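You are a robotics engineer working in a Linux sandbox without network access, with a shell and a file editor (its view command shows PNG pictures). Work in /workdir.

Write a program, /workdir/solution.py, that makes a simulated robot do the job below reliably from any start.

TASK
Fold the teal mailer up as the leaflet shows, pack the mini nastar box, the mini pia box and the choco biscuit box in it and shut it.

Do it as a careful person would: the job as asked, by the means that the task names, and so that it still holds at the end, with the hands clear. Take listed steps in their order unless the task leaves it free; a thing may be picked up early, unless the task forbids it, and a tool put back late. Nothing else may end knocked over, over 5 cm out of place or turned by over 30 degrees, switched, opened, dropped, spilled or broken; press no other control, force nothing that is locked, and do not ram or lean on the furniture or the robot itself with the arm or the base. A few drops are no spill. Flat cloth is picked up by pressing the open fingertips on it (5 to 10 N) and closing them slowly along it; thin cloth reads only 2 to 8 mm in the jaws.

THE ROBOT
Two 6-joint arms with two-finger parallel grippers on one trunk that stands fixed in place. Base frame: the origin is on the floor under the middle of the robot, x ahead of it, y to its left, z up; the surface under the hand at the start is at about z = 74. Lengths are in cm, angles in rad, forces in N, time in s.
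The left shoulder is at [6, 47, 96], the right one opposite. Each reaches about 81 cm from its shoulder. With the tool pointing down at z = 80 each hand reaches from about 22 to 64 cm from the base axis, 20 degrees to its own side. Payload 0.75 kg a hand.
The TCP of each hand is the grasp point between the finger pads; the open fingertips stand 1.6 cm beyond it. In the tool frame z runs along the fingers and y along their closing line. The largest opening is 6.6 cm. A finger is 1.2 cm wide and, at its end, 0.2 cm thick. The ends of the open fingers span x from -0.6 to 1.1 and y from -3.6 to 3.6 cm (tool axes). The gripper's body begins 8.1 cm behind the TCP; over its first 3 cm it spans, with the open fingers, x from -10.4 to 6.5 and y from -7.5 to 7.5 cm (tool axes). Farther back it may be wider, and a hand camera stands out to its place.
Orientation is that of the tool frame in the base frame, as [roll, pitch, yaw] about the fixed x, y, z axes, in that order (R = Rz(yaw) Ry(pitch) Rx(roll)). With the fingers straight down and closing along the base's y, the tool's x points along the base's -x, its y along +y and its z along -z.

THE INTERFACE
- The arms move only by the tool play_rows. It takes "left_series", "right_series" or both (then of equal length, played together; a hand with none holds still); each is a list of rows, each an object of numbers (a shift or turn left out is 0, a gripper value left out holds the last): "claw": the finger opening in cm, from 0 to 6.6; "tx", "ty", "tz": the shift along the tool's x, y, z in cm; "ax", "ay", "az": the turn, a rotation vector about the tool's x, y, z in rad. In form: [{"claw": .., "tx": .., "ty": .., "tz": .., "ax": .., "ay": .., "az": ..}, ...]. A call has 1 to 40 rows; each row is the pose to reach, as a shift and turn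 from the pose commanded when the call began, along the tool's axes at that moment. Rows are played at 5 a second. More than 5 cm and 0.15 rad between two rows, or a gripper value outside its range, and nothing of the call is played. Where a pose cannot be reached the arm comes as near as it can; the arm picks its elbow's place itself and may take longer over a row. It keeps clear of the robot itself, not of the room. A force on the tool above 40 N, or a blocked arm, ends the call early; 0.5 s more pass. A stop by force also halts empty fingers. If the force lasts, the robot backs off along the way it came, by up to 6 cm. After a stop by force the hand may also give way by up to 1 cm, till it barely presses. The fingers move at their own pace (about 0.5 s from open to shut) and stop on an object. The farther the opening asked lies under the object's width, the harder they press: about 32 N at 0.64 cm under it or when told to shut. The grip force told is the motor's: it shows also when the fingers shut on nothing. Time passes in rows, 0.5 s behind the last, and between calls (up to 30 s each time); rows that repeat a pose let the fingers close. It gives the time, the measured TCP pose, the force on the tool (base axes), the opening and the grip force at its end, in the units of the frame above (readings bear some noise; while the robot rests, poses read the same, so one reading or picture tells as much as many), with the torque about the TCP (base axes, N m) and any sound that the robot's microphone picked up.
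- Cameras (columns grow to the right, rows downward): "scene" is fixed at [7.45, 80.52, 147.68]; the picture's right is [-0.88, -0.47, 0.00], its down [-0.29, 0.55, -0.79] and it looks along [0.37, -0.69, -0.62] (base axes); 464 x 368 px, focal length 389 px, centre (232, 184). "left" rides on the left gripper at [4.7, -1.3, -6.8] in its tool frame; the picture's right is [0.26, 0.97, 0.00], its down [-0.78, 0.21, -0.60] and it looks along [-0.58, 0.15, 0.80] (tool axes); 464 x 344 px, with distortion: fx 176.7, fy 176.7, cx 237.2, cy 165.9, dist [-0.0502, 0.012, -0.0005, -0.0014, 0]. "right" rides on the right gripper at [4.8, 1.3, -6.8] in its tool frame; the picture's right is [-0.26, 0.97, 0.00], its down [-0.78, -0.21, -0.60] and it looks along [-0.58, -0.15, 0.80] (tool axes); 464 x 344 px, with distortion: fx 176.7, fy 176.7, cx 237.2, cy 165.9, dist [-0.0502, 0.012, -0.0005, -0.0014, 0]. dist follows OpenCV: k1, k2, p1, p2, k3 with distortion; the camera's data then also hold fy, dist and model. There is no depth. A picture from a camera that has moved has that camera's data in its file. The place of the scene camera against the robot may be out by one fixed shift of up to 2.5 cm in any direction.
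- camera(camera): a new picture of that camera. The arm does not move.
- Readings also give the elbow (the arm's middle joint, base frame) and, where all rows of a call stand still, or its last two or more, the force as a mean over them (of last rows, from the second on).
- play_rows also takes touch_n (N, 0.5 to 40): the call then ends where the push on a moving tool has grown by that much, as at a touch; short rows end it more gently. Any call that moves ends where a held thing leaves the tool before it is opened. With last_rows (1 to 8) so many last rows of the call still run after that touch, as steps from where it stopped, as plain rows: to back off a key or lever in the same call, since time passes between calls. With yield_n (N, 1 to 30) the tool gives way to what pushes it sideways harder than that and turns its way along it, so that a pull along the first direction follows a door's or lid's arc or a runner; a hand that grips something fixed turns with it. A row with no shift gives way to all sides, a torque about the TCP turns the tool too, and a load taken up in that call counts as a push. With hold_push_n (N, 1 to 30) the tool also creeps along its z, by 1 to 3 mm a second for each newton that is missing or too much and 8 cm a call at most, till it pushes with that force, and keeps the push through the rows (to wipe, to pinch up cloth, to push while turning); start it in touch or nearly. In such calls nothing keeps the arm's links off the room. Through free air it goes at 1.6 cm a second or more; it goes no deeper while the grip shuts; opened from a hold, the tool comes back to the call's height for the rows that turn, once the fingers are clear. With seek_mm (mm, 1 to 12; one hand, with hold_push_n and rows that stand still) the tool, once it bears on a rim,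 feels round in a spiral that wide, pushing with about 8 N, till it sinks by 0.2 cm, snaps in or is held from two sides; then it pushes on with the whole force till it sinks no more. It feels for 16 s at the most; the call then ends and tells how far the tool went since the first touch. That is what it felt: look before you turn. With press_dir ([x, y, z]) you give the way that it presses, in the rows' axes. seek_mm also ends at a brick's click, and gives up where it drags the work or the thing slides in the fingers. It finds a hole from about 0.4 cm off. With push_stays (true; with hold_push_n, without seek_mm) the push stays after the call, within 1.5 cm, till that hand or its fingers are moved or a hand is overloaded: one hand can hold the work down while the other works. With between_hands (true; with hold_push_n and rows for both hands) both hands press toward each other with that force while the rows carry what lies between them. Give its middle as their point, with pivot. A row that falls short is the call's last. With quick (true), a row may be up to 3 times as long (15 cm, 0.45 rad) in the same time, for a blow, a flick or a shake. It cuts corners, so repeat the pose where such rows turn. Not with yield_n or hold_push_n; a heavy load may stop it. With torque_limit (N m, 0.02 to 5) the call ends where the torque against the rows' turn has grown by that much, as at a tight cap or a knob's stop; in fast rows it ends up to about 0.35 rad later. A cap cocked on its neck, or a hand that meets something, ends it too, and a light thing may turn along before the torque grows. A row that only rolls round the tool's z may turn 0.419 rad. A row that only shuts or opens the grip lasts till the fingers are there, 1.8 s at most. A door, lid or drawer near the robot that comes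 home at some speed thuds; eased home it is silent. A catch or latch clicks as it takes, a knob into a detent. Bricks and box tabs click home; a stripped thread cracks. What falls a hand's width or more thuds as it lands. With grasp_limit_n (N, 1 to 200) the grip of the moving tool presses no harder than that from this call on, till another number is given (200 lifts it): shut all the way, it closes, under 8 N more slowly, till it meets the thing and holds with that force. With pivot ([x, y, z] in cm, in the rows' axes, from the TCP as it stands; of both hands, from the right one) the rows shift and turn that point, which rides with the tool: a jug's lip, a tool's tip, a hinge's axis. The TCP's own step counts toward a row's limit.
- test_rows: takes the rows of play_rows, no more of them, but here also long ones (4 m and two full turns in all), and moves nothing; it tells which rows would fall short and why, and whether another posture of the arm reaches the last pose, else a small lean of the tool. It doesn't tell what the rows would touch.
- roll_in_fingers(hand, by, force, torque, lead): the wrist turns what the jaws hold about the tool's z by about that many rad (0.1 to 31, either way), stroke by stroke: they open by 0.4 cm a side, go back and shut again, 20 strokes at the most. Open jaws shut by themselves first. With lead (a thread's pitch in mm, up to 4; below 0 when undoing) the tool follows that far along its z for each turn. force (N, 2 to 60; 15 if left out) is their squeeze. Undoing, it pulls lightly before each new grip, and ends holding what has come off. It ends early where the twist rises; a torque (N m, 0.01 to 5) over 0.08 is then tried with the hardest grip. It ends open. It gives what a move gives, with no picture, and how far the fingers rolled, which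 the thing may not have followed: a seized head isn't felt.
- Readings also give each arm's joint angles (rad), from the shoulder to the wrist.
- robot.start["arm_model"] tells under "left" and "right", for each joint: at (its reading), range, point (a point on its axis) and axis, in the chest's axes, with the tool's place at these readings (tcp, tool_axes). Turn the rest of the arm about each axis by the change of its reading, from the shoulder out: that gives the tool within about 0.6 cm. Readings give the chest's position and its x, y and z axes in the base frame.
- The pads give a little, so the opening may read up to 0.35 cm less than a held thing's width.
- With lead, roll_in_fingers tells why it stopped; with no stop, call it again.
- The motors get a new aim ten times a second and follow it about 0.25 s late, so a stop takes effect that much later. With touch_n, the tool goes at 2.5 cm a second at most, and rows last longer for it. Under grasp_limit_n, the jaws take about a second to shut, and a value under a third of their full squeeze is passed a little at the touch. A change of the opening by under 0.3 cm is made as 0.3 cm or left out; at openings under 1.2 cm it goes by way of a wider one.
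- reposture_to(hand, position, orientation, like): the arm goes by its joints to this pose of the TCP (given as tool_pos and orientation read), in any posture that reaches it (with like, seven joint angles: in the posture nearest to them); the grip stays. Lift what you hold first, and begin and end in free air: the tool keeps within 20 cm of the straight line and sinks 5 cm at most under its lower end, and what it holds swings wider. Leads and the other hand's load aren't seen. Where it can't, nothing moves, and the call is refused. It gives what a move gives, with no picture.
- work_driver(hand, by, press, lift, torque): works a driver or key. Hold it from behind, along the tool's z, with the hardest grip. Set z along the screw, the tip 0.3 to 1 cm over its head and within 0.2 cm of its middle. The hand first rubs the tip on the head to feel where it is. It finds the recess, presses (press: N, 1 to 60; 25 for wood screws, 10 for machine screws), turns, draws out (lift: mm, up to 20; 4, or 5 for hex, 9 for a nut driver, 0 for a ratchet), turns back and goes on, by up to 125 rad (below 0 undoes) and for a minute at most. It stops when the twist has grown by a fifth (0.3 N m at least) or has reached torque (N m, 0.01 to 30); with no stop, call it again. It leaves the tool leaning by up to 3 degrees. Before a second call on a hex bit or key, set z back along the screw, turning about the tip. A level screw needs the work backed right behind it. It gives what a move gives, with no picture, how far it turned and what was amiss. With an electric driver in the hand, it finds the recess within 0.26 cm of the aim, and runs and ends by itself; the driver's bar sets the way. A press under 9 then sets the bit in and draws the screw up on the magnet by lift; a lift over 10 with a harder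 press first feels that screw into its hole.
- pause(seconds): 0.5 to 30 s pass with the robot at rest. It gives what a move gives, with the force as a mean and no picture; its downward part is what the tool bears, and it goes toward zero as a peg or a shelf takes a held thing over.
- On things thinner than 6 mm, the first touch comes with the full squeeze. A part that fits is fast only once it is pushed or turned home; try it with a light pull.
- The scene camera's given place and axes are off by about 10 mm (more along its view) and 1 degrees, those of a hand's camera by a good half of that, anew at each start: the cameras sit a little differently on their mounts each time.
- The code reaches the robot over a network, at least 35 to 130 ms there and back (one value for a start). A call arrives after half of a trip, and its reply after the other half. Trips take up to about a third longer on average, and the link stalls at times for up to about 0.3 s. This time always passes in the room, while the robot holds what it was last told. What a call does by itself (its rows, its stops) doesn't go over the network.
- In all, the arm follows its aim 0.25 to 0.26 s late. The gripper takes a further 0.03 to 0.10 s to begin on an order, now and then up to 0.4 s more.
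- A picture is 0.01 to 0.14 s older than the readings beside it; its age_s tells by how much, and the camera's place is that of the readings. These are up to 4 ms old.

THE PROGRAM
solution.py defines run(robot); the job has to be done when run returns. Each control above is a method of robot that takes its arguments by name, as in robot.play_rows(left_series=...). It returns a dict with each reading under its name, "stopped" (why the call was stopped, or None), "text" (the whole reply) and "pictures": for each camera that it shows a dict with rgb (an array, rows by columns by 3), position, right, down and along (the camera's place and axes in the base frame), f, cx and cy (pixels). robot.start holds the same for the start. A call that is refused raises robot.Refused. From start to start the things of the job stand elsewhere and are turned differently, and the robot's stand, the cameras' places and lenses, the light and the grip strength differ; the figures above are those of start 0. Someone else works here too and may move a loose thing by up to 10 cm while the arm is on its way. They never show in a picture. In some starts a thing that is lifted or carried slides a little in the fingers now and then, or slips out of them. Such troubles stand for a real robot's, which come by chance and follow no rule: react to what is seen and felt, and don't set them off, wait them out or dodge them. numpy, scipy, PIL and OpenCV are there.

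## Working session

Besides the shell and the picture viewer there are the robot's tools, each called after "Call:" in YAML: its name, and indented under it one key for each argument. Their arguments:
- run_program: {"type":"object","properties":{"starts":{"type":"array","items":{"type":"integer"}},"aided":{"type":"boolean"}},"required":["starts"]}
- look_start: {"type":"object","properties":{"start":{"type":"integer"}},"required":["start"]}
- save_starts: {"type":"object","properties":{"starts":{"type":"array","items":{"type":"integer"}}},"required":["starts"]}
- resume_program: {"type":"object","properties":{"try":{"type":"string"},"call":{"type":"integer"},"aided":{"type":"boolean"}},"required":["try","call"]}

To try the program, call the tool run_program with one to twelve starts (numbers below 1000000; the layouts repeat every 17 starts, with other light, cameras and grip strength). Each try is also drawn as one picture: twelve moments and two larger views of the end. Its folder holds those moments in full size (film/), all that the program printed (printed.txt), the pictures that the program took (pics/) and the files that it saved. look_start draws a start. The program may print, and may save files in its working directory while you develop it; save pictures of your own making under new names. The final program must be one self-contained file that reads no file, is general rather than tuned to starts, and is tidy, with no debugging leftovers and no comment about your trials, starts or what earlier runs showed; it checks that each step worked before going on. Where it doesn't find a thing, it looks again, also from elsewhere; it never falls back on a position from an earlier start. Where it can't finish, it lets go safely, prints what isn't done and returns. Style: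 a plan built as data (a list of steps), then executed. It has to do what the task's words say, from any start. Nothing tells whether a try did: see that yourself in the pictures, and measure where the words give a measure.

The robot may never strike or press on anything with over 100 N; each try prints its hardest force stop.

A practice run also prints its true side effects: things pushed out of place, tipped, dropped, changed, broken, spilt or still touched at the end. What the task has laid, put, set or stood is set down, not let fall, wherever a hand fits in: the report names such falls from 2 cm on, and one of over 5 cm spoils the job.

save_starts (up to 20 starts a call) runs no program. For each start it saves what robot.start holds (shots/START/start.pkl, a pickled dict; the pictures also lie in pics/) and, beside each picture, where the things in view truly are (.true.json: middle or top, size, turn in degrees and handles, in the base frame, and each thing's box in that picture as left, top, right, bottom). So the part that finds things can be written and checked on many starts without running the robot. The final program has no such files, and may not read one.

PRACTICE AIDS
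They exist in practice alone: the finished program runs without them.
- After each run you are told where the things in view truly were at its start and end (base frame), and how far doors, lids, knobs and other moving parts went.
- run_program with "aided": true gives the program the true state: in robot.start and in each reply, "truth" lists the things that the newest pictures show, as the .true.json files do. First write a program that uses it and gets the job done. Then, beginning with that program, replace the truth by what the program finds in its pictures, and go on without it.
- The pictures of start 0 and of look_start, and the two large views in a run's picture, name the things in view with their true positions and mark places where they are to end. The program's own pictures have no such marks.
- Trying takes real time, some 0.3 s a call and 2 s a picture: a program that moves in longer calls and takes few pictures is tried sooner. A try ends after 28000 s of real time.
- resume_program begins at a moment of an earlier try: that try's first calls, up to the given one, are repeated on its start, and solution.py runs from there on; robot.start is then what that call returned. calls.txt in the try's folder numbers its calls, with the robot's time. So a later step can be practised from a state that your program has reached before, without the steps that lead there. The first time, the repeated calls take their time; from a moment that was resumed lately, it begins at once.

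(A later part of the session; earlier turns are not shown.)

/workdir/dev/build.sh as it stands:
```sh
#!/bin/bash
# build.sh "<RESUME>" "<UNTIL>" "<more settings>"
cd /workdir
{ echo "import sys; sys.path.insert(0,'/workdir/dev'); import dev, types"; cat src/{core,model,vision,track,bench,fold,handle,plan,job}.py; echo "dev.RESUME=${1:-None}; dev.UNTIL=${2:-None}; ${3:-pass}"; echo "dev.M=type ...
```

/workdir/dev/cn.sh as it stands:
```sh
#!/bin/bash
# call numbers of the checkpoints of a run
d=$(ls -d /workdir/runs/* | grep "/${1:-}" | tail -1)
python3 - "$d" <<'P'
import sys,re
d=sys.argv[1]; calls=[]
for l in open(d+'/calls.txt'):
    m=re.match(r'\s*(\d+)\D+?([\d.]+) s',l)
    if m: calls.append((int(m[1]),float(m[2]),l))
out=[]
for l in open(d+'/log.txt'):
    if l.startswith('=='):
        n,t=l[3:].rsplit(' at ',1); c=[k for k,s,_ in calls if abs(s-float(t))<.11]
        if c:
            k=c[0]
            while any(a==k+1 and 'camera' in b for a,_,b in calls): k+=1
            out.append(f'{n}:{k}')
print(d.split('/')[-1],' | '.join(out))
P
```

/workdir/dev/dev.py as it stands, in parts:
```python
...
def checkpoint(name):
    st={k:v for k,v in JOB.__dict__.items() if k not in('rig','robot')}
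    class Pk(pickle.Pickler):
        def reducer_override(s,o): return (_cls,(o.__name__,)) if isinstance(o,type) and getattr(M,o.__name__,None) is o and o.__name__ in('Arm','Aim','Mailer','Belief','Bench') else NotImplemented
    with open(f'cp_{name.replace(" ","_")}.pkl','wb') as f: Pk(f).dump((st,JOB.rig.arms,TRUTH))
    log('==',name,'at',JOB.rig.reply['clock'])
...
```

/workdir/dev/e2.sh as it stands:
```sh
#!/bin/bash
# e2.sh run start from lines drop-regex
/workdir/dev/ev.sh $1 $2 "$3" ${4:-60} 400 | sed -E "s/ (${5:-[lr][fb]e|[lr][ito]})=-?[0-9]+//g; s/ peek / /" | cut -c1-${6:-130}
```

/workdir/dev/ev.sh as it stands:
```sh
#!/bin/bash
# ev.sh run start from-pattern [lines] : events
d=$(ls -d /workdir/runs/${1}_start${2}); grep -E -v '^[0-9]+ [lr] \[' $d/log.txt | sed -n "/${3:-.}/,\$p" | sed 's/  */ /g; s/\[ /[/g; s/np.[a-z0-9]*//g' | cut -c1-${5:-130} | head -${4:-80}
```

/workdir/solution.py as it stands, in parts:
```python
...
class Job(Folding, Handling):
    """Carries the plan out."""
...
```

```bash
cd /workdir; sed -n 1,22p dev/shape.py | cut -c1-220; for r in 059_start67 059_start66 061_start55 061_start57 061_start59 058_start43 058_start49; do sed -n '/pack the mini nastar/,/pack the mini pia/p' runs/$r/log.txt | grep -E ' w 5\.[1-5]' | tail -2 | sed 's/  */ /g' | tr '\n' '|'; echo; done;  ./dev/e2.sh 061 62 'right raise_side' 14 '[lr][fb]e' 150
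```

```text
"""dev only: gripper point cloud, clearance and drawing"""
import numpy as np, cv2
from scipy.spatial import cKDTree
def _box(x,y,z,st=.8):
    g=[np.linspace(a,b,max(2,int((b-a)/st)+1)) for a,b in (x,y,z)]
    P=np.stack(np.meshgrid(*g),-1).reshape(-1,3)
    k=sum((P[:,i]==g[i][0])|(P[:,i]==g[i][-1]) for i in range(3))>0
    return P[k]
# tip frame: origin between the fingertips
BODY=np.vstack([_box((-2.1,1.7),(-7.6,7.6),(-11.7,-9.4)),_box((-4,1),(-2.6,2.6),(-16.3,-11.7)),_box((-10.9,-6.5),(-2.1,2.1),(-14.5,-10.8)),
  _box((-6.5,-4),(-1.5,1.5),(-15.3,-13)),_box((3.9,6.1),(-2.4,2.4),(-10.3,-8.2)),_box((-2.9,2.2),(-2.9,2.9),(-23,-16.3))])
_F=[]
for d in np.arange(0,9.2,.4):
    yi=np.interp(d,[0,5.4,9.2],[0,.65,.7]); yo=np.interp(d,[0,2,4,5.5,9.2],[.15,1.05,2,2.5,2.6]); x0=np.interp(d,[0,6.5,9.2],[-.5,-2.9,-2.2]); x1=np.interp(d,[0,6.5,9.2],[.5,2.4,1.8])
    for x in np.linspace(x0,x1,5): _F+=[(x,yi,-d),(x,yo,-d)]
FING=np.array(_F)
def cloud(p,R,w):
    f=FING+[0,w/2,0]; return np.vstack([f,f*[1,-1,1],BODY])@R.T+p
def armcloud(a,q,w):
    p,R,A,P=a.tip(q); C=cloud(p,R,w); wr=p-R[:,2]*21.7; el=P[2]
    d=(el-wr)/np.linalg.norm(el-wr); e1=np.cross(d,[0,0,1.]); e1/=np.linalg.norm(e1); e2=np.cross(d,e1)
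    T=np.array([wr+d*t+3.2*(np.cos(k)*e1+np.sin(k)*e2) for t in np.arange(-2,28,2.) for k in np.arange(8)*np.pi/4])
1008 l [0.2 -0.4 2.5] e -0.16 0.40 0.01 F 1 1 4 w 5.31 |1009 l [0.2 -0.4 10.3] e -0.25 0.36 -0.36 F 1 1 -3 w 5.38 |
988 l [0.1 -0.3 2.7] e -0.19 0.24 -0.16 F 3 3 4 w 5.27 |990 l [0.1 -0.3 10.3] e -0.21 0.19 -0.38 F 2 2 -4 w 5.36 |
1114 l [0.4 -0.2 2.6] e -0.29 0.25 -0.13 F 6 4 4 w 5.28 |1116 l [0.4 -0.2 10.3] e -0.42 0.13 -0.43 F 1 0 -3 w 5.35 |
1025 l [0.0 -0.0 2.5] e -0.16 -0.09 -0.14 F -4 -3 0 w 5.28 |1027 l [0.0 -0.0 10.3] e -0.14 -0.08 -0.36 F 2 1 -4 w 5.35 |
1183 l [0.2 -0.3 2.5] e -0.20 0.35 -0.01 F 5 3 4 w 5.25 |1185 l [0.2 -0.3 10.3] e -0.29 0.31 -0.38 F 2 1 -4 w 5.37 |
994 l [0.3 -0.4 2.8] e -0.45 0.31 -0.35 F -5 -3 1 w 5.32 |996 l [0.3 -0.4 10.3] e -0.35 0.22 -0.61 F 1 1 -4 w 5.4 |
910 l [0.3 -0.4 3.0] e -0.19 0.31 -0.44 F -3 -2 3 w 5.33 |912 l [0.3 -0.4 10.3] e -0.20 0.37 -0.65 F 0 1 -4 w 5.4 |
- right raise_side 
 see 0.79 387 front=89 back=88 lid=-38 lw=3 ro=48 rt=6 ri=14 [38. -2.7 -89.2] [0.1 -0.4 0. ] !rt=2 !ri=19
- right roll_side 
 see 0.57 334 front=86 back=89 lid=-37 lw=3 ro=49 rt=16 ri=90 [37.9 -3. -90. ] [0.1 -0.6 0. ] !rfe=89 !rt=36 !ri=71
- right roll_side 1
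 see 0.75 334 front=85 back=89 lid=-37 ro=50 rt=16 ri=91 [37.8 -3. -90.5] [0. -0.6 0.2] !front=90 !rfe=89 !rt=37 !ri=71
- right roll_side 2
 see 0.71 312 front=83 back=89 lid=-37 ro=50 rt=44 ri=66 [37.7 -3. -90.2] [0.1 -0.7 0.5] !front=90 !rfe=89 !rt=37 !ri=71
- right roll_side 3
 see 0.71 314 front=83 back=88 lid=-37 ro=50 rt=44 ri=65 [37.6 -3. -90.4] [0. -0.6 0.5] !front=90 !rfe=89 !rt=37 !ri=71
- right roll_side 3
 see 0.73 342 front=83 back=89 lid=-37 ro=50 rt=23 ri=86 [37.7 -3. -90.2] [0.1 -0.6 0.6] !front=90 !rfe=90 !rt=37 !ri=71
- right roll_side 3
 see 0.73 330 front=83 back=89 lid=-37 ro=49 rt=44 ri=65 [37.7 -3. -90.1] [0.1 -0.6 0.8] !front=89 !rfe=89 !rt=37 !ri=71
```

```bash
cd /workdir; awk '/^- right roll_side/{n++} n==1||n==2' runs/061_start62/log.txt | sed 's/  */ /g' | cut -c1-100 | head -62; echo; awk '/^- right roll_side/{n++} n==1' runs/061_start59/log.txt | sed 's/  */ /g' | cut -c1-100 | head -10
```

```text
- right roll_side 
925 r [22.7 -0.4 11.6] e 0.02 0.10 0.11 F 1 -0 -5 w 4.87 
927 r [22.7 -0.4 8.6] e 0.31 -0.30 -0.21 F -0 2 4 w 4.87 
931 r [6.7 -0.4 8.6] e 0.31 0.51 -0.06 F 5 -2 2 w 4.87 
934 r [7.7 -0.4 1.8] e -0.00 0.85 0.49 F 7 -4 7 w 2.6 
936 r [8.5 -0.4 1.8] e 0.06 0.73 0.18 F -8 7 -3 w 0.82 
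937 r [8.5 -0.4 1.8] e 0.10 0.65 0.17 F -4 4 -4 w 0.9 
939 r [8.5 -0.4 1.3] e 0.14 0.15 -0.78 F -5 3 7 w 0.94 
942 r [8.5 -0.4 0.8] e 0.18 0.09 -0.47 F 1 -2 1 w 1.55 
943 r [8.5 -0.4 1.8] e 0.00 0.35 -0.31 F -0 2 2 w 1.55 
945 r [8.5 -0.4 1.8] e 0.11 0.26 -0.35 F 3 -3 1 w 0.88 
948 r [8.5 -0.4 1.3] e 0.18 0.18 -0.87 F -5 3 13 w 0.9 
950 r [8.5 -0.4 0.8] e 0.30 0.05 -0.61 F 1 -2 2 w 1.62 
951 r [8.5 -0.4 1.8] e 0.12 0.09 -0.26 F 1 -2 2 w 1.62 
953 r [8.5 -0.4 1.8] e 0.10 0.16 -0.24 F 2 -3 2 w 0.84 
957 r [8.5 -0.4 1.3] e 0.14 0.23 0.05 F 1 -2 34 w 0.84 
960 r [8.5 -0.4 0.8] e 0.38 -0.03 -0.54 F 3 -3 3 w 1.53 
961 r [8.5 -0.4 1.8] e -0.02 0.22 -0.19 F 1 -2 4 w 1.55 
962 r [8.5 -0.4 1.8] e -0.02 0.22 -0.19 F 1 -2 3 w 1.55 
963 r [8.5 -0.4 1.8] e -0.08 0.28 -0.18 F -0 -1 3 w 2.96 
965 r [8.5 -0.4 10.3] e 0.03 0.44 0.06 F -0 1 -4 w 2.96 
967 r [8.1 -0.4 9.1] e 0.09 0.31 0.04 F 6 -6 1 w 0.0 
970 r [8.1 -0.4 7.6] e 0.22 0.47 -0.03 F 1 -1 24 w 0.0 
972 r [8.1 -0.4 12.6] e 0.22 0.30 -0.23 F 0 0 -5 w 0.0 
975 r [21.0 -3.0 15.0] e 0.14 0.13 -0.14 F -2 6 -2 w 6.59 
 see 0.57 334 front=86 back=89 lid=-37 lw=3 rfe=93 rbe=92 ro=49 rt=16 ri=90 [ 37.9 -3. -90. ] [ 0.1 
- right roll_side 1
980 r [16.9 -2.0 10.4] e -0.09 -0.02 0.29 F 1 2 3 w 6.59 
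981 r [11.3 -0.6 6.5] e 0.07 0.14 -0.23 F 3 -3 4 w 6.59 
985 r [6.3 -0.4 5.6] e 0.26 -0.30 -0.38 F 7 -5 1 w 5.5 
987 r [7.7 -0.4 1.8] e -0.05 -0.15 -0.05 F 7 -3 2 w 2.54 
988 r [8.5 -0.4 1.8] e -0.19 -0.07 -0.14 F -10 7 -5 w 0.82 
990 r [8.5 -0.4 1.8] e -0.19 -0.14 -0.19 F -9 6 -5 w 0.9 
992 r [8.5 -0.4 1.3] e -0.13 -0.42 -0.73 F -8 4 7 w 0.94 
994 r [8.5 -0.4 0.8] e 0.15 -0.65 -0.62 F -0 -2 0 w 1.43 
996 r [8.5 -0.4 1.8] e -0.01 -0.51 -0.29 F -3 1 2 w 1.41 
998 r [8.5 -0.4 1.8] e -0.13 -0.59 -0.29 F -2 -0 1 w 0.9 
1001 r [8.5 -0.4 1.3] e -0.06 -0.83 -1.07 F -7 3 11 w 0.92 
1003 r [8.5 -0.4 0.8] e 0.10 -0.71 -0.57 F -0 -2 1 w 1.57 
1005 r [8.5 -0.4 1.8] e 0.04 -0.48 -0.30 F 1 -3 2 w 1.57 
1007 r [8.5 -0.4 1.8] e -0.03 -0.54 -0.30 F -0 -2 1 w 0.86 
1010 r [8.5 -0.4 1.3] e -0.02 -0.57 -0.65 F -4 2 25 w 0.86 
1013 r [8.5 -0.4 0.8] e 0.27 -0.76 -0.62 F -1 -1 6 w 1.57 
1015 r [8.5 -0.4 1.8] e -0.02 -0.61 -0.22 F -2 1 3 w 1.62 
1016 r [8.5 -0.4 1.8] e -0.02 -0.61 -0.22 F -2 1 3 w 1.62 
1017 r [8.5 -0.4 1.8] e 0.07 -0.50 -0.24 F -0 -1 2 w 3.02 
1019 r [8.5 -0.4 10.3] e -0.06 -0.30 -0.30 F -1 -1 -4 w 3.0 
1020 r [8.2 -0.4 9.1] e 0.04 -0.39 -0.25 F 6 -6 1 w 0.0 
1023 r [8.2 -0.4 7.6] e 0.01 -0.26 -0.09 F 5 -4 25 w 0.0 
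1026 r [8.2 -0.4 12.6] e -0.10 -0.34 -0.35 F 0 0 -4 w 0.0 
1029 r [21.0 -3.0 15.0] e -0.32 -0.07 -0.01 F -3 5 -2 w 6.59 
 see 0.75 334 front=85 back=89 lid=-37 rfe=94 rbe=92 ro=50 rt=16 ri=91 [ 37.8 -3. -90.5] [ 0. -0.6 0

- right roll_side 
1076 r [22.7 -0.4 11.6] e 0.03 0.08 0.07 F 1 0 -5 w 4.89 
1077 r [22.7 -0.4 8.6] e -0.14 -0.06 0.01 F -0 1 4 w 4.89 
1081 r [6.7 -0.4 8.6] e 0.51 0.54 -0.06 F 8 -4 2 w 4.89 
1084 r [7.7 -0.4 1.8] e -0.05 0.56 0.55 F 7 -4 8 w 2.67 
1086 r [8.5 -0.4 1.8] e -0.02 0.56 0.59 F -4 3 3 w 0.87 
1088 r [8.5 -0.4 1.8] e 0.02 0.63 0.58 F -3 3 2 w 0.93 
1090 r [8.5 -0.4 1.3] e 0.06 -0.21 -0.91 F -4 1 6 w 0.93 
 ['heard: click']
1092 r [8.5 -0.4 1.3] e 0.10 -0.23 -1.03 F -3 1 -4 w 0.93 
```

```bash
cd /workdir; cat > dev/clicks.py <<'E'
import glob,re,sys
for r in sys.argv[1].split():
  for d in sorted(glob.glob(f'/workdir/runs/{r}_start*')):
    out=[]; cur=None
    for l in open(d+'/log.txt'):
        if l.startswith('- '):
            cur=[l[2],0,[]] if 'roll_side' in l else None
            if cur: out.append(cur)
        elif cur and re.match(r'\d+ '+cur[0]+' ',l): cur[1]+=1; last=l
        elif cur and 'click' in l: cur[2].append(f"{cur[1]}({last.split()[-3]}N)")
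    print(d[-11:],*[c[0]+':'+','.join(c[2]) for c in out],end=' | ')
E
python3 dev/clicks.py "056 057 058 059 061"; echo; dev/cn.sh 061_start62 | tr '|' '\n' | tail -3; grep -n -B1 -A1 "^9[23][0-9] r" runs/061_start62/log.txt | head -0; grep -E " 9(2[0-9]|3[0-7])\.[0-9] s" runs/061_start62/calls.txt
```

```text
056_start24 l:12(13N) r:8(6N) r: r: | 056_start30 l:8(27N) r:7(27N) | 056_start35 l:7(5N) r:7(5N) | 056_start45 l:8(6N) r:7(6N) r: r: | 057_start36 l:7(6N) r:7(5N) | 057_start37 l:7(24N) r:7(5N) | 057_start38 l:8(6N) r:7(6N) | 057_start39 l:7(7N) r:7(6N) | 057_start40 l:7(5N) r:7(7N) | 057_start42 l:8(25N) r:12(15N) | 058_start34 l:7(6N) r:7(5N) | 058_start43 l:7(5N) r:7(5N) | 058_start44 | 058_start46 l:7(5N) r:7(5N) | 058_start48 l:7(7N) r:8(6N) | 058_start49 l:7(29N) r:8(6N) | 058_start50 | 058_start53 l:7(6N) r:7(5N) | 059_start52 l:7(24N) r:7(6N) | 059_start58 l:13(16N) r:16(20N) | 059_start61 l:7(6N) r:7(6N) | 059_start64 l:16(21N) r:12(14N) | 059_start65 l:7(isN) r:7(5N) | 059_start66 l:7(6N) r:16(19N) | 059_start67 l:10(2N) r:7(5N) | 059_start70 l:16(21N) r:12(11N) | 061_start55 l:8(8N) r:12(24N) | 061_start56 l:16(37N) r:7(6N) | 061_start57 l:7(6N) r:12(14N) | 061_start59 l:13(2N) r:7(6N) | 061_start62 l:8(6N) r: r: r: r: r: r: r: r: | 061_start75 | 
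 roll the left side wall over the ears:353 
 roll the right side wall over the ears:390 
 end:628
418 920.0 s play_rows
419 922.5 s play_rows
420 922.6 s camera
421 925.4 s play_rows
422 926.6 s play_rows
423 930.6 s play_rows
424 933.7 s play_rows
425 935.5 s play_rows
426 937.0 s play_rows
```

```bash
cd /workdir; dev/build.sh "('061_start62','roll the right side wall over the ears')" "'roll the right side wall over the ears'" "dev.PEEK=True; dev.DEC=1; TRIES=1"; cat >> solution.py <<'E'
_rs=Job.roll_side
def rs(self,hand):
    dev.checkpoint('roll'); _rs(self,hand)
Job.roll_side=rs
E
```

```text
(no output)
```

Call:
resume_program:
  try: "061_start62"
  call: 390
  aided: true

```text
start 62: the program ran to its end; ended at 954 s after 51 calls; force stops 0; side effects: post box front is still touched; post box left roll is still touched; picture: runs/062_start62/film.png
truly, at the start (base frame, cm): teal mailer middle [34.3, -12.2, 74.1], turned -89.0 degrees; mini nastar box middle [23.0, 33.0, 74.8], turned 139.0 degrees; teal mailer inside top [34.7, -12.2, 74.3], turned -89.0 degrees; mini pia box middle [38.1, -44.8, 74.8], turned -52.0 degrees; choco biscuit box middle [47.6, -32.3, 74.8], turned 16.0 degrees; teal mailer right inner wall middle [34.6, -32.6, 74.1], turned to 0.0 degrees (shut 90.0, open 0.0); teal mailer right wall top middle [34.5, -28.7, 74.1], turned to 0.0 degrees (shut 90.0, open 0.0); teal mailer left front ear middle [25.8, -1.7, 74.1], turned to -0.0 degrees (shut 90.0, open 0.0); teal mailer left outer wall middle [34.2, 0.3, 74.1], turned to -0.0 degrees (shut 90.0, open 0.0); teal mailer left wall top middle [34.1, 4.3, 74.1], turned to 0.0 degrees (shut 90.0, open 0.0); teal mailer left inner wall middle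 [34.1, 8.2, 74.1], turned to 0.0 degrees (shut 90.0, open 0.0); teal mailer right outer wall middle [34.5, -24.7, 74.1], turned to -0.0 degrees (shut 90.0, open 0.0); teal mailer right back ear middle [42.8, -22.7, 74.1], turned to 0.0 degrees (shut 90.0, open 0.0); teal mailer left back ear middle [42.6, -1.4, 74.1], turned to 0.0 degrees (shut 90.0, open 0.0); teal mailer right lid wing middle [51.3, -22.4, 74.1], turned to 0.0 degrees (shut 90.0, open 0.0); teal mailer front wall middle [25.8, -12.3, 74.1], turned to -0.0 degrees (shut 90.0, open 0.0)
truly, at the end (base frame, cm): teal mailer middle [37.9, -3.3, 74.2], turned -90.0 degrees; mini nastar box middle [28.2, 33.7, 74.8], turned 180.0 degrees; teal mailer inside top [38.3, -3.3, 74.3], turned -90.0 degrees; mini pia box middle [37.7, -48.5, 74.8], turned 1.0 degrees; choco biscuit box middle [60.0, -36.5, 74.8], turned 0.0 degrees; teal mailer front wall middle [33.0, -3.3, 77.8], turned to 89.3 degrees (shut 90.0, open 0.0); teal mailer left wall top middle [37.9, 5.3, 81.4], turned to 94.9 degrees (shut 90.0, open 0.0); teal mailer left inner wall middle [37.9, 4.9, 77.8], turned to 84.5 degrees (shut 90.0, open 0.0); teal mailer left outer wall middle [37.9, 5.6, 77.8], turned to 89.6 degrees (shut 90.0, open 0.0); teal mailer left back ear middle [40.7, 5.3, 77.7], turned to 89.4 degrees (shut 90.0, open 0.0); teal mailer back wall middle [42.9, -3.2, 77.8], turned to 89.1 degrees (shut 90.0, open 0.0); teal mailer right front ear middle [35.2, -11.8, 77.7], turned to 89.4 degrees (shut 90.0, open 0.0); teal mailer right inner wall middle [38.0, -11.4, 77.8], turned to 84.6 degrees (shut 90.0, open 0.0); teal mailer right wall top middle [38.0, -11.8, 81.4], turned to 94.8 degrees (shut 90.0, open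 0.0); teal mailer right outer wall middle [38.0, -12.1, 77.8], turned to 89.6 degrees (shut 90.0, open 0.0); teal mailer lid middle [45.9, -3.2, 85.1], turned to -37.9 degrees (shut 90.0, open 0.0)
truly, parts that move: teal mailer right inner wall turns from 90 (shut) to 0 (open) degrees: 0 at the start, 0 to 106.7 on the way, 84.6 at the end; teal mailer right wall top turns from 90 (shut) to 0 (open) degrees: 0 at the start, -0.5 to 98.2 on the way, 94.8 at the end; teal mailer left front ear turns from 90 (shut) to 0 (open) degrees: -0 at the start, -27.9 to 161.5 on the way, 89.4 at the end; teal mailer left outer wall turns from 90 (shut) to 0 (open) degrees: -0 at the start, -0.1 to 90.4 on the way, 89.6 at the end; teal mailer left wall top turns from 90 (shut) to 0 (open) degrees: 0 at the start, -0.2 to 96.1 on the way, 94.9 at the end; teal mailer left inner wall turns from 90 (shut) to 0 (open) degrees: 0 at the start, 0 to 109 on the way, 84.5 at the end; teal mailer right outer wall turns from 90 (shut) to 0 (open) degrees: -0 at the start, -0 to 90.4 on the way, 89.6 at the end; teal mailer right back ear turns from 90 (shut) to 0 (open) degrees: 0 at the start, -73 to 160.7 on the way, 89.4 at the end
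The mailer is folded, packed and shut.
```

```bash
cd /workdir; sed -n '/roll_side/,$p' runs/062_start62/log.txt | sed -E 's/ (l[a-z]+|rw|flap)=-?[0-9.]+//g; s/  */ /g' | cut -c1-130 | head -34; dev/cn.sh 062_start62
```

```text
- right roll_side 
== roll at 921.3
924 r [22.7 -0.4 11.6] e -0.15 0.09 0.06 F 1 1 -5 w 4.87 
925 r [22.7 -0.4 8.6] e 0.10 -0.12 -0.12 F -1 1 3 w 4.87 
929 r [6.7 -0.4 8.6] e 0.59 0.62 -0.05 F 7 -4 2 w 4.87 
932 r [7.7 -0.4 1.8] e 0.08 0.92 1.00 F 11 -6 13 w 2.44 
935 r [8.5 -0.4 1.8] e 0.05 0.85 0.98 F -1 1 6 w 0.84 
 peek r squeezed front=89.1 rbe=89.5 rfe=89.5 ri=106.7 ro=89.9 rt=73.4 [ 38. -3.2 -89.2] 
936 r [8.5 -0.4 1.8] e 0.02 0.84 0.99 F -1 2 5 w 0.92 
938 r [8.5 -0.4 1.3] e 0.08 0.10 -0.67 F -6 4 6 w 0.97 
 ['heard: click']
 peek r pressed front=89.2 rbe=89.4 rfe=89.4 ri=97.5 ro=89.7 rt=82.9 [ 37.9 -3.2 -89.3] 
940 r [8.5 -0.4 1.3] e 0.11 -0.07 -0.76 F 1 -3 -2 w 0.94 
942 r [8.5 -0.4 1.3] e 0.30 0.10 -0.75 F 1 -1 -1 w 3.04 
943 r [8.5 -0.4 9.8] e 0.05 0.26 -0.11 F -0 -0 -4 w 3.04 
945 r [8.2 -0.4 9.1] e 0.10 0.49 -0.11 F 6 -6 1 w 0.0 
948 r [8.2 -0.4 7.6] e 0.15 0.50 -0.15 F -5 3 21 w 0.0 
 peek r pressed front=89.3 rbe=89.4 rfe=89.4 ri=84.4 ro=89.6 rt=95.0 [ 37.9 -3.3 -89.8] 
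950 r [8.2 -0.4 12.6] e 0.19 0.27 -0.25 F -1 -1 -4 w 0.0 
954 r [21.0 -3.0 15.0] e -0.02 -0.16 -0.15 F -1 7 -3 w 6.59 
 see 0.85 315 [ 38.1 -2.8 -89.4] [0.1 0.4 0.3]
== end at 953.6
062_start62 roll the right side wall over the ears:390 | roll:423 | end:441
```

```bash
cd /workdir; ls; wc -l src/*; ls dev; ls runs 2>/dev/null | tail
```

```text
bak
dev
geo.py
leaf.png
m.png
pics
r.png
rect.py
runs
shots
solution.py
src
start0
   98 src/bench.py
  316 src/core.py
  397 src/fold.py
  325 src/handle.py
  224 src/job.py
  107 src/model.py
   59 src/plan.py
  174 src/track.py
  193 src/vision.py
 1893 total
__pycache__
a1.py
a2.py
a3.py
a4.py
a5.py
a6.py
a7.py
a8.py
b1.py
b2.py
build.sh
build2.sh
c1.py
c2.py
c3.py
c4.py
c5.py
c6.py
c7.py
clicks.py
cn.sh
dev.py
dr.sh
drall.sh
dry.py
e1.py
e2.py
e2.sh
e3.py
e4.py
e5.py
e6.py
e7.py
ed.py
env.py
ev.sh
f1.py
feas.py
leaf.py
leaflets.pkl
lg.sh
lib0.py
lib1.py
lib2.py
mont.py
opt.py
ortho.py
ov.py
packed.py
proto.py
q.py
ret.sh
rolls.py
sc1.py
scanb.py
shape.py
sq.sh
survey.py
v.py
vis0.py
x1.py
059_start67
059_start70
060_start58
061_start55
061_start56
061_start57
061_start59
061_start62
061_start75
062_start62
```

```bash
cd /workdir; cat src/core.py; cat dev/build.sh
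```

```text
import re
from collections import Counter, namedtuple
from itertools import islice, product

import numpy as np
import cv2
from scipy.linalg import block_diag
from scipy.ndimage import map_coordinates
from scipy.optimize import minimize
from scipy.spatial.distance import cdist
from scipy.spatial.transform import Rotation

HANDS = ('left', 'right')
SIDE = {'left': -1, 'right': 1}
OTHER = {'left': 'right', 'right': 'left'}
UP = np.array([0, 0, 1.0])
OPEN = 6.6
TIP = np.array([0.38, 0, 1.62])                      # middle of the fingertips, tool frame
JOINTS = [0, 1, 3, 4, 5, 6]
STIFFNESS = np.array([75, 250, 227, 78, 100, 10.4])  # N m / rad
LAG = np.array([4.5, 11, 8, 3, 3.5, 7]) * 1e-3       # rad by which friction holds a joint back
STAND = np.array([17.6, 84.3])                       # the robot's base board reaches that far ahead and up
HULL = np.array([(x, s * y, z) for s in (-1, 1) for x, y, z in (  # outer corners of the open gripper, from its tips
    (-2.9, 6, -6), (2.4, 6, -6), (-2.2, 6.2, -9), (1.8, 6.2, -9), (0, 7.6, -9.9), (6.1, 2.4, -8.2), (-10.9, 2.1, -10.8))])


class Trouble(Exception):
    """A step did not work out."""


class Slipped(Trouble):
    """A hand has lost what it carried."""


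class Cramped(Trouble):
    """A hand had no room in front of the robot's own body."""


def sind(a):
    return np.sin(np.radians(a))


def cosd(a):
    return np.cos(np.radians(a))


def unit(v):
    v = np.asarray(v, float)
    return v / np.linalg.norm(v)


def rot(v):
    return cv2.Rodrigues(np.asarray(v, float))[0]


def rotvec(R):
    return Rotation.from_matrix(R).as_rotvec()


def wrap(a, period=360):
    return (a + period / 2) % period - period / 2


def span(a, b, step):
    """Values from a (left out) to b in even steps."""
    return np.linspace(a, b, int(np.ceil(abs(b - a) / step)) + 1)[1:]


class Aim:
    """Where the middle of the fingertips is to be, how the tool lies, its opening and the force it exerts."""

    def __init__(self, p, R, claw, push=(0, 0, 0)):
        self.p, self.R, self.claw, self.push = np.array(p, float), R, claw, np.array(push, float)

    def but(self, shift=0.0, back=0.0, claw=None, push=None):
        return Aim(self.p + shift - back * self.R[:, 2], self.R, self.claw if claw is None else claw,
                   self.push if push is None else push)

    def towards(self, other, f):
        return Aim(self.p + f * (other.p - self.p), self.R @ rot(f * rotvec(self.R.T @ other.R)),
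                   self.claw + f * (other.claw - self.claw), self.push + f * (other.push - self.push))


class Arm:
    """Kinematics of one arm, with the offsets between its read and its true joint angles."""

    def __init__(self, model, chest):
        self.at = np.array(model['at'])[JOINTS]
        self.low, self.high = np.array(model['range'])[JOINTS].T + [[0.03], [-0.03]]
        self.points = np.array(model['point'])[JOINTS] + chest
        self.axes = [unit(model['axis'][j]) for j in JOINTS]
        self.tcp = np.array(model['tcp']) + chest
        self.tool = Rotation.from_matrix(np.array(model['tool_axes']).T).as_matrix()
        self.offsets = np.zeros(6)
        self.lag = np.zeros(6)
        self.sag = np.zeros(6)
        self.q = self.q_aim = self.q_sent = self.aim = self.width = None

    def chain(self, q):
        R, t, axes, points = np.eye(3), np.zeros(3), [], []
        for axis, point, angle in zip(self.axes, self.points, q - self.at):
            axes.append(R @ axis)
            points.append(R @ point + t)
            turn = rot(axis * angle)
            t, R = t + R @ (point - turn @ point), R @ turn
        return R @ self.tcp + t, R @ self.tool, np.array(axes), np.array(points)

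    def tip(self, q):
        p, R, axes, points = self.chain(q + self.offsets)
        return p + R @ TIP, R, axes, points

    def solve(self, aim, q):
        """Joint angles near q that reach the aim, or None."""
        for _ in range(60):
            p, R, axes, points = self.tip(q)
            error = np.r_[aim.p - p, 20 * rotvec(aim.R @ R.T)]
            if np.abs(error).max() < 0.004:
                return q
            J = np.vstack([np.cross(axes, p - points).T, 20 * axes.T])
            step = np.linalg.solve(J.T @ J + 0.05 * np.eye(6), J.T @ error)
            q = np.clip(q + step / max(1, np.abs(step).max() / 0.3), self.low, self.high)
        return None

    def posture(self, aim):
        """Joint angles for the aim with the elbow up and the wrist bent down, or None."""
        x, y, _ = aim.p - 21.7 * aim.R[:, 2] - self.points[1]
        for roll in (0, -1.6, 1.6, -2.8, 2.8):
            q = self.solve(aim, np.array([np.arctan2(y, x) * self.axes[0][2], 0.4, 1.3, 0, 1.2, roll]))
            if q is not None and q[4] > 0.15 and q[2] > 0.3 and abs(q[3]) < 2.75:
                return q
        return None

    def track(self, aims, last, q, step=None):
        """Rows of (joint angles, aim) along straight lines from last through the aims, step cm or one aim a row."""
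        rows = []
        for aim in aims:
            count = max(1, np.linalg.norm(aim.p - last.p) / step, np.linalg.norm(aim.push - last.push) / 3,
                        np.linalg.norm(rotvec(last.R.T @ aim.R)) / 0.11) if step else 1
            for f in span(0, 1, 1 / count + 1e-9):
                between = last.towards(aim, f)
                between.angles = getattr(aim, 'angles', None)  #DEV
                q = self.solve(between, q)
                if q is None:
                    raise Trouble(f'a hand cannot reach {between.p.round()}')
                rows.append((q, between))
            last = aim
        return rows

    def can(self, first, *aims, margin=0.0):
        """Whether the hand gets through these aims with its elbow bent and clear of the base board."""
        q = self.posture(first)
        try:
            rows = q is not None and [(q, first)] + self.track(aims, first, q, 4)
        except Trouble:
            return False
        return rows and all(q[2] > 0.45 and (q + self.strain(q, aim.push) <= self.high).all()
                            and not ((aim.p + HULL @ aim.R.T)[:, ::2] < STAND + margin).all(axis=1).any() for q, aim in rows)

    def strain(self, q, push):
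        """The angles by which the soft joints give while the hand exerts the push."""
        p, _, axes, points = self.tip(q)
        return np.cross(axes, p - points) @ push / 100 / STIFFNESS

    def command(self, q, push):
        """Joint angles to send so that the soft joints come to q and exert the push."""
        self.lag = np.clip(self.lag + 3 * (q - self.q_aim), -LAG, LAG)
        self.q_aim = q
        return q + self.lag + self.sag + self.strain(q, push)

    def parts(self, sent):
        """How many rows the way from the last command to this one takes."""
        (p1, R1), (p2, R2) = self.chain(self.q_sent)[:2], self.chain(sent)[:2]
        return int(max(np.linalg.norm(p2 - p1) / 4.4, np.linalg.norm(rotvec(R1.T @ R2)) / 0.135,
                       np.abs(sent - self.q_sent).max() / 0.25)) + 1

    def send(self, origin, sent, aim, parts):
        """The rows that lead on to the command sent, in a call that begins at the command origin."""
        (p0, R0), rows = self.chain(origin)[:2], []
        for k in range(1, parts + 1):
            p, R = self.chain(self.q_sent + (sent - self.q_sent) * k / parts)[:2]
            values = np.r_[R0.T @ (p - p0), rotvec(R0.T @ R), np.clip(aim.claw, 0, OPEN)]
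            rows.append(dict(zip(('tx', 'ty', 'tz', 'ax', 'ay', 'az', 'claw'), map(float, values))))
        self.q_sent, self.aim = sent, aim
        return rows

    def calibrate(self, offsets):
        self.offsets = offsets
        self.aim = Aim(*self.tip(self.q_aim)[:2], self.aim.claw, self.aim.push)

    def settle(self):
        """Take the measured pose as the commanded one."""
        self.q_aim = self.q_sent = self.q
        self.lag, self.sag = np.zeros(6), np.zeros(6)
        self.aim = Aim(*self.tip(self.q)[:2], self.aim.claw if self.aim else self.width)


class Rig:
    """Moves the two arms."""

    def __init__(self, robot):
        self.robot = robot
        self.loaded = False
        self.clicks = 0
        start = robot.start
        start = dev.start(robot)  #DEV
        self.arms = {h: Arm(start['arm_model'][h], start['chest position']) for h in HANDS}
        self.note(start)
        for arm in self.arms.values():
            arm.settle()

    def note(self, reply):
        self.reply = reply
        self.clicks += 'click' in reply.get('text', '')
        for hand, arm in self.arms.items():
            arm.q = np.array(reply[hand + '_joint angles'])[JOINTS]
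            arm.width = reply[hand + '_gripper_width']

    def play(self, tracks, **options):
        """Play, for one hand or both, lists of (joint angles, aim)."""
        arms = [self.arms[hand] for hand in tracks]
        for hand in tracks: dev.check(self, hand, tracks[hand])  #DEV
        rows = list(zip(*[[(arm.command(q, aim.push), aim) for q, aim in track] for arm, track in zip(arms, tracks.values())]))
        while rows:
            series, used, origins = {hand + '_series': [] for hand in tracks}, [], [arm.q_sent for arm in arms]
            for index, row in enumerate(rows):
                parts = max(arm.parts(sent) for arm, (sent, _) in zip(arms, row))
                if len(used) + parts > 40:
                    break
                used += [index + 1] * parts
                for arm, origin, (sent, aim), lines in zip(arms, origins, row, series.values()):
                    lines += arm.send(origin, sent, aim, parts)
            dev.before(self)  #DEV
            try:
                self.note(self.robot.play_rows(**series, **options))
                stop = self.reply['stopped']
            except self.robot.Refused as refusal:
                stop = str(refusal)
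                dev.log('   REFUSED', stop)  #DEV
            for hand in tracks: dev.moved(self, hand)  #DEV
            if stop and 'held thing left' in stop and not self.loaded:
                for hand, arm in self.arms.items():
                    arm.q_sent = arm.q
                    if hand not in tracks:
                        self.play({hand: [(arm.q_aim, arm.aim)]})
                row = re.search(r'row (\d+)', stop)
                rows = rows[used[min(int(row[1]), len(used)) - 1 if row else -1]:] or rows[-1:]
            elif stop or 'out of reach' in self.reply['text']:
                for arm in self.arms.values() if stop else arms:
                    arm.settle()
                if stop and 'held thing left' in stop:
                    raise Slipped('the load has slipped')
                if "robot's body" in self.reply['text']:
                    raise Cramped('a hand came too near the robot')
                raise Trouble('a hand was stopped' if stop else 'a hand fell short')
            else:
                rows = rows[used[-1]:]

    def go(self, hand, *aims, step=1.0, rest=1, **options):
        """Move the fingertips along straight lines through the aims, step cm a row."""
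        arm = self.arms[hand]
        track = arm.track(aims, arm.aim, arm.q_aim, step)
        self.play({hand: track + track[-1:] * rest}, **options)

    def together(self, courses):
        """Move both hands in step, with one row for each of their aims."""
        self.play({hand: arm.track(courses[hand], arm.aim, arm.q_aim) for hand, arm in self.arms.items()})

    def swing(self, hand, aim):
        """Move through free air by the joints."""
        arm = self.arms[hand]
        goal = arm.posture(aim)
        if goal is None:
            raise Trouble(f'the {hand} hand cannot reach {aim.p.round()}')
        rows = max(np.abs(goal - arm.q_aim).max() / 0.12, np.linalg.norm(aim.p - arm.aim.p) / 3.5, 1)
        self.play({hand: [(arm.q_aim + f * (goal - arm.q_aim), aim) for f in span(0, 1, 1 / rows)]})
        self.learn(hand)

    def learn(self, hand):
        """At rest in free air: note how far the joints hang off their command."""
        arm = self.arms[hand]
        arm.sag += 0.6 * (arm.q_aim - arm.q)

    def trim(self, hand, tolerance=0.15):
        """Shift the command until the soft arm has truly come to its aim."""
        arm = self.arms[hand]
        goal = arm.aim.p
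        for _ in range(3):
            error = goal - arm.tip(arm.q)[0]
            if not tolerance < np.linalg.norm(error) < 2.5:
                break
            self.go(hand, arm.aim.but(np.clip(0.8 * error, -1, 1)))

    def dwell(self, hand):
        """Keep a fold at its aim for some seconds, while its crease gives."""
        arm = self.arms[hand]
        goal = arm.aim.p
        for _ in range(3):
            self.wait(0.8)
            self.go(hand, arm.aim.but(np.clip(0.7 * (goal - arm.tip(arm.q)[0]), -0.7, 0.7)))
        self.wait(2.5)
        dev.log('   dwell', dev.JOB.box.R.T @ (arm.tip(arm.q)[0] - goal))  #DEV

    def lower(self, hand, depth, force):
        """Lower the hand in small steps. Returns whether something held it up on the way with more than the force."""
        start = self.arms[hand].aim
        for down in span(0, depth, 0.25):
            self.go(hand, start.but(-down * UP))
            if self.reply.get(hand + '_mean force', self.reply[hand + '_force'])[2] > force:
                return True
        return False

    def grip(self, hand, claw, limit=200, rest=3):
        self.go(hand, self.arms[hand].aim.but(claw=claw), rest=rest, grasp_limit_n=limit)

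    def wait(self, seconds):
        self.note(self.robot.pause(seconds=seconds))
#!/bin/bash
# build.sh "<RESUME>" "<UNTIL>" "<more settings>"
cd /workdir
{ echo "import sys; sys.path.insert(0,'/workdir/dev'); import dev, types"; cat src/{core,model,vision,track,bench,fold,handle,plan,job}.py; echo "dev.RESUME=${1:-None}; dev.UNTIL=${2:-None}; ${3:-pass}"; echo "dev.M=types.SimpleNamespace(**globals())"; } > solution.py
```

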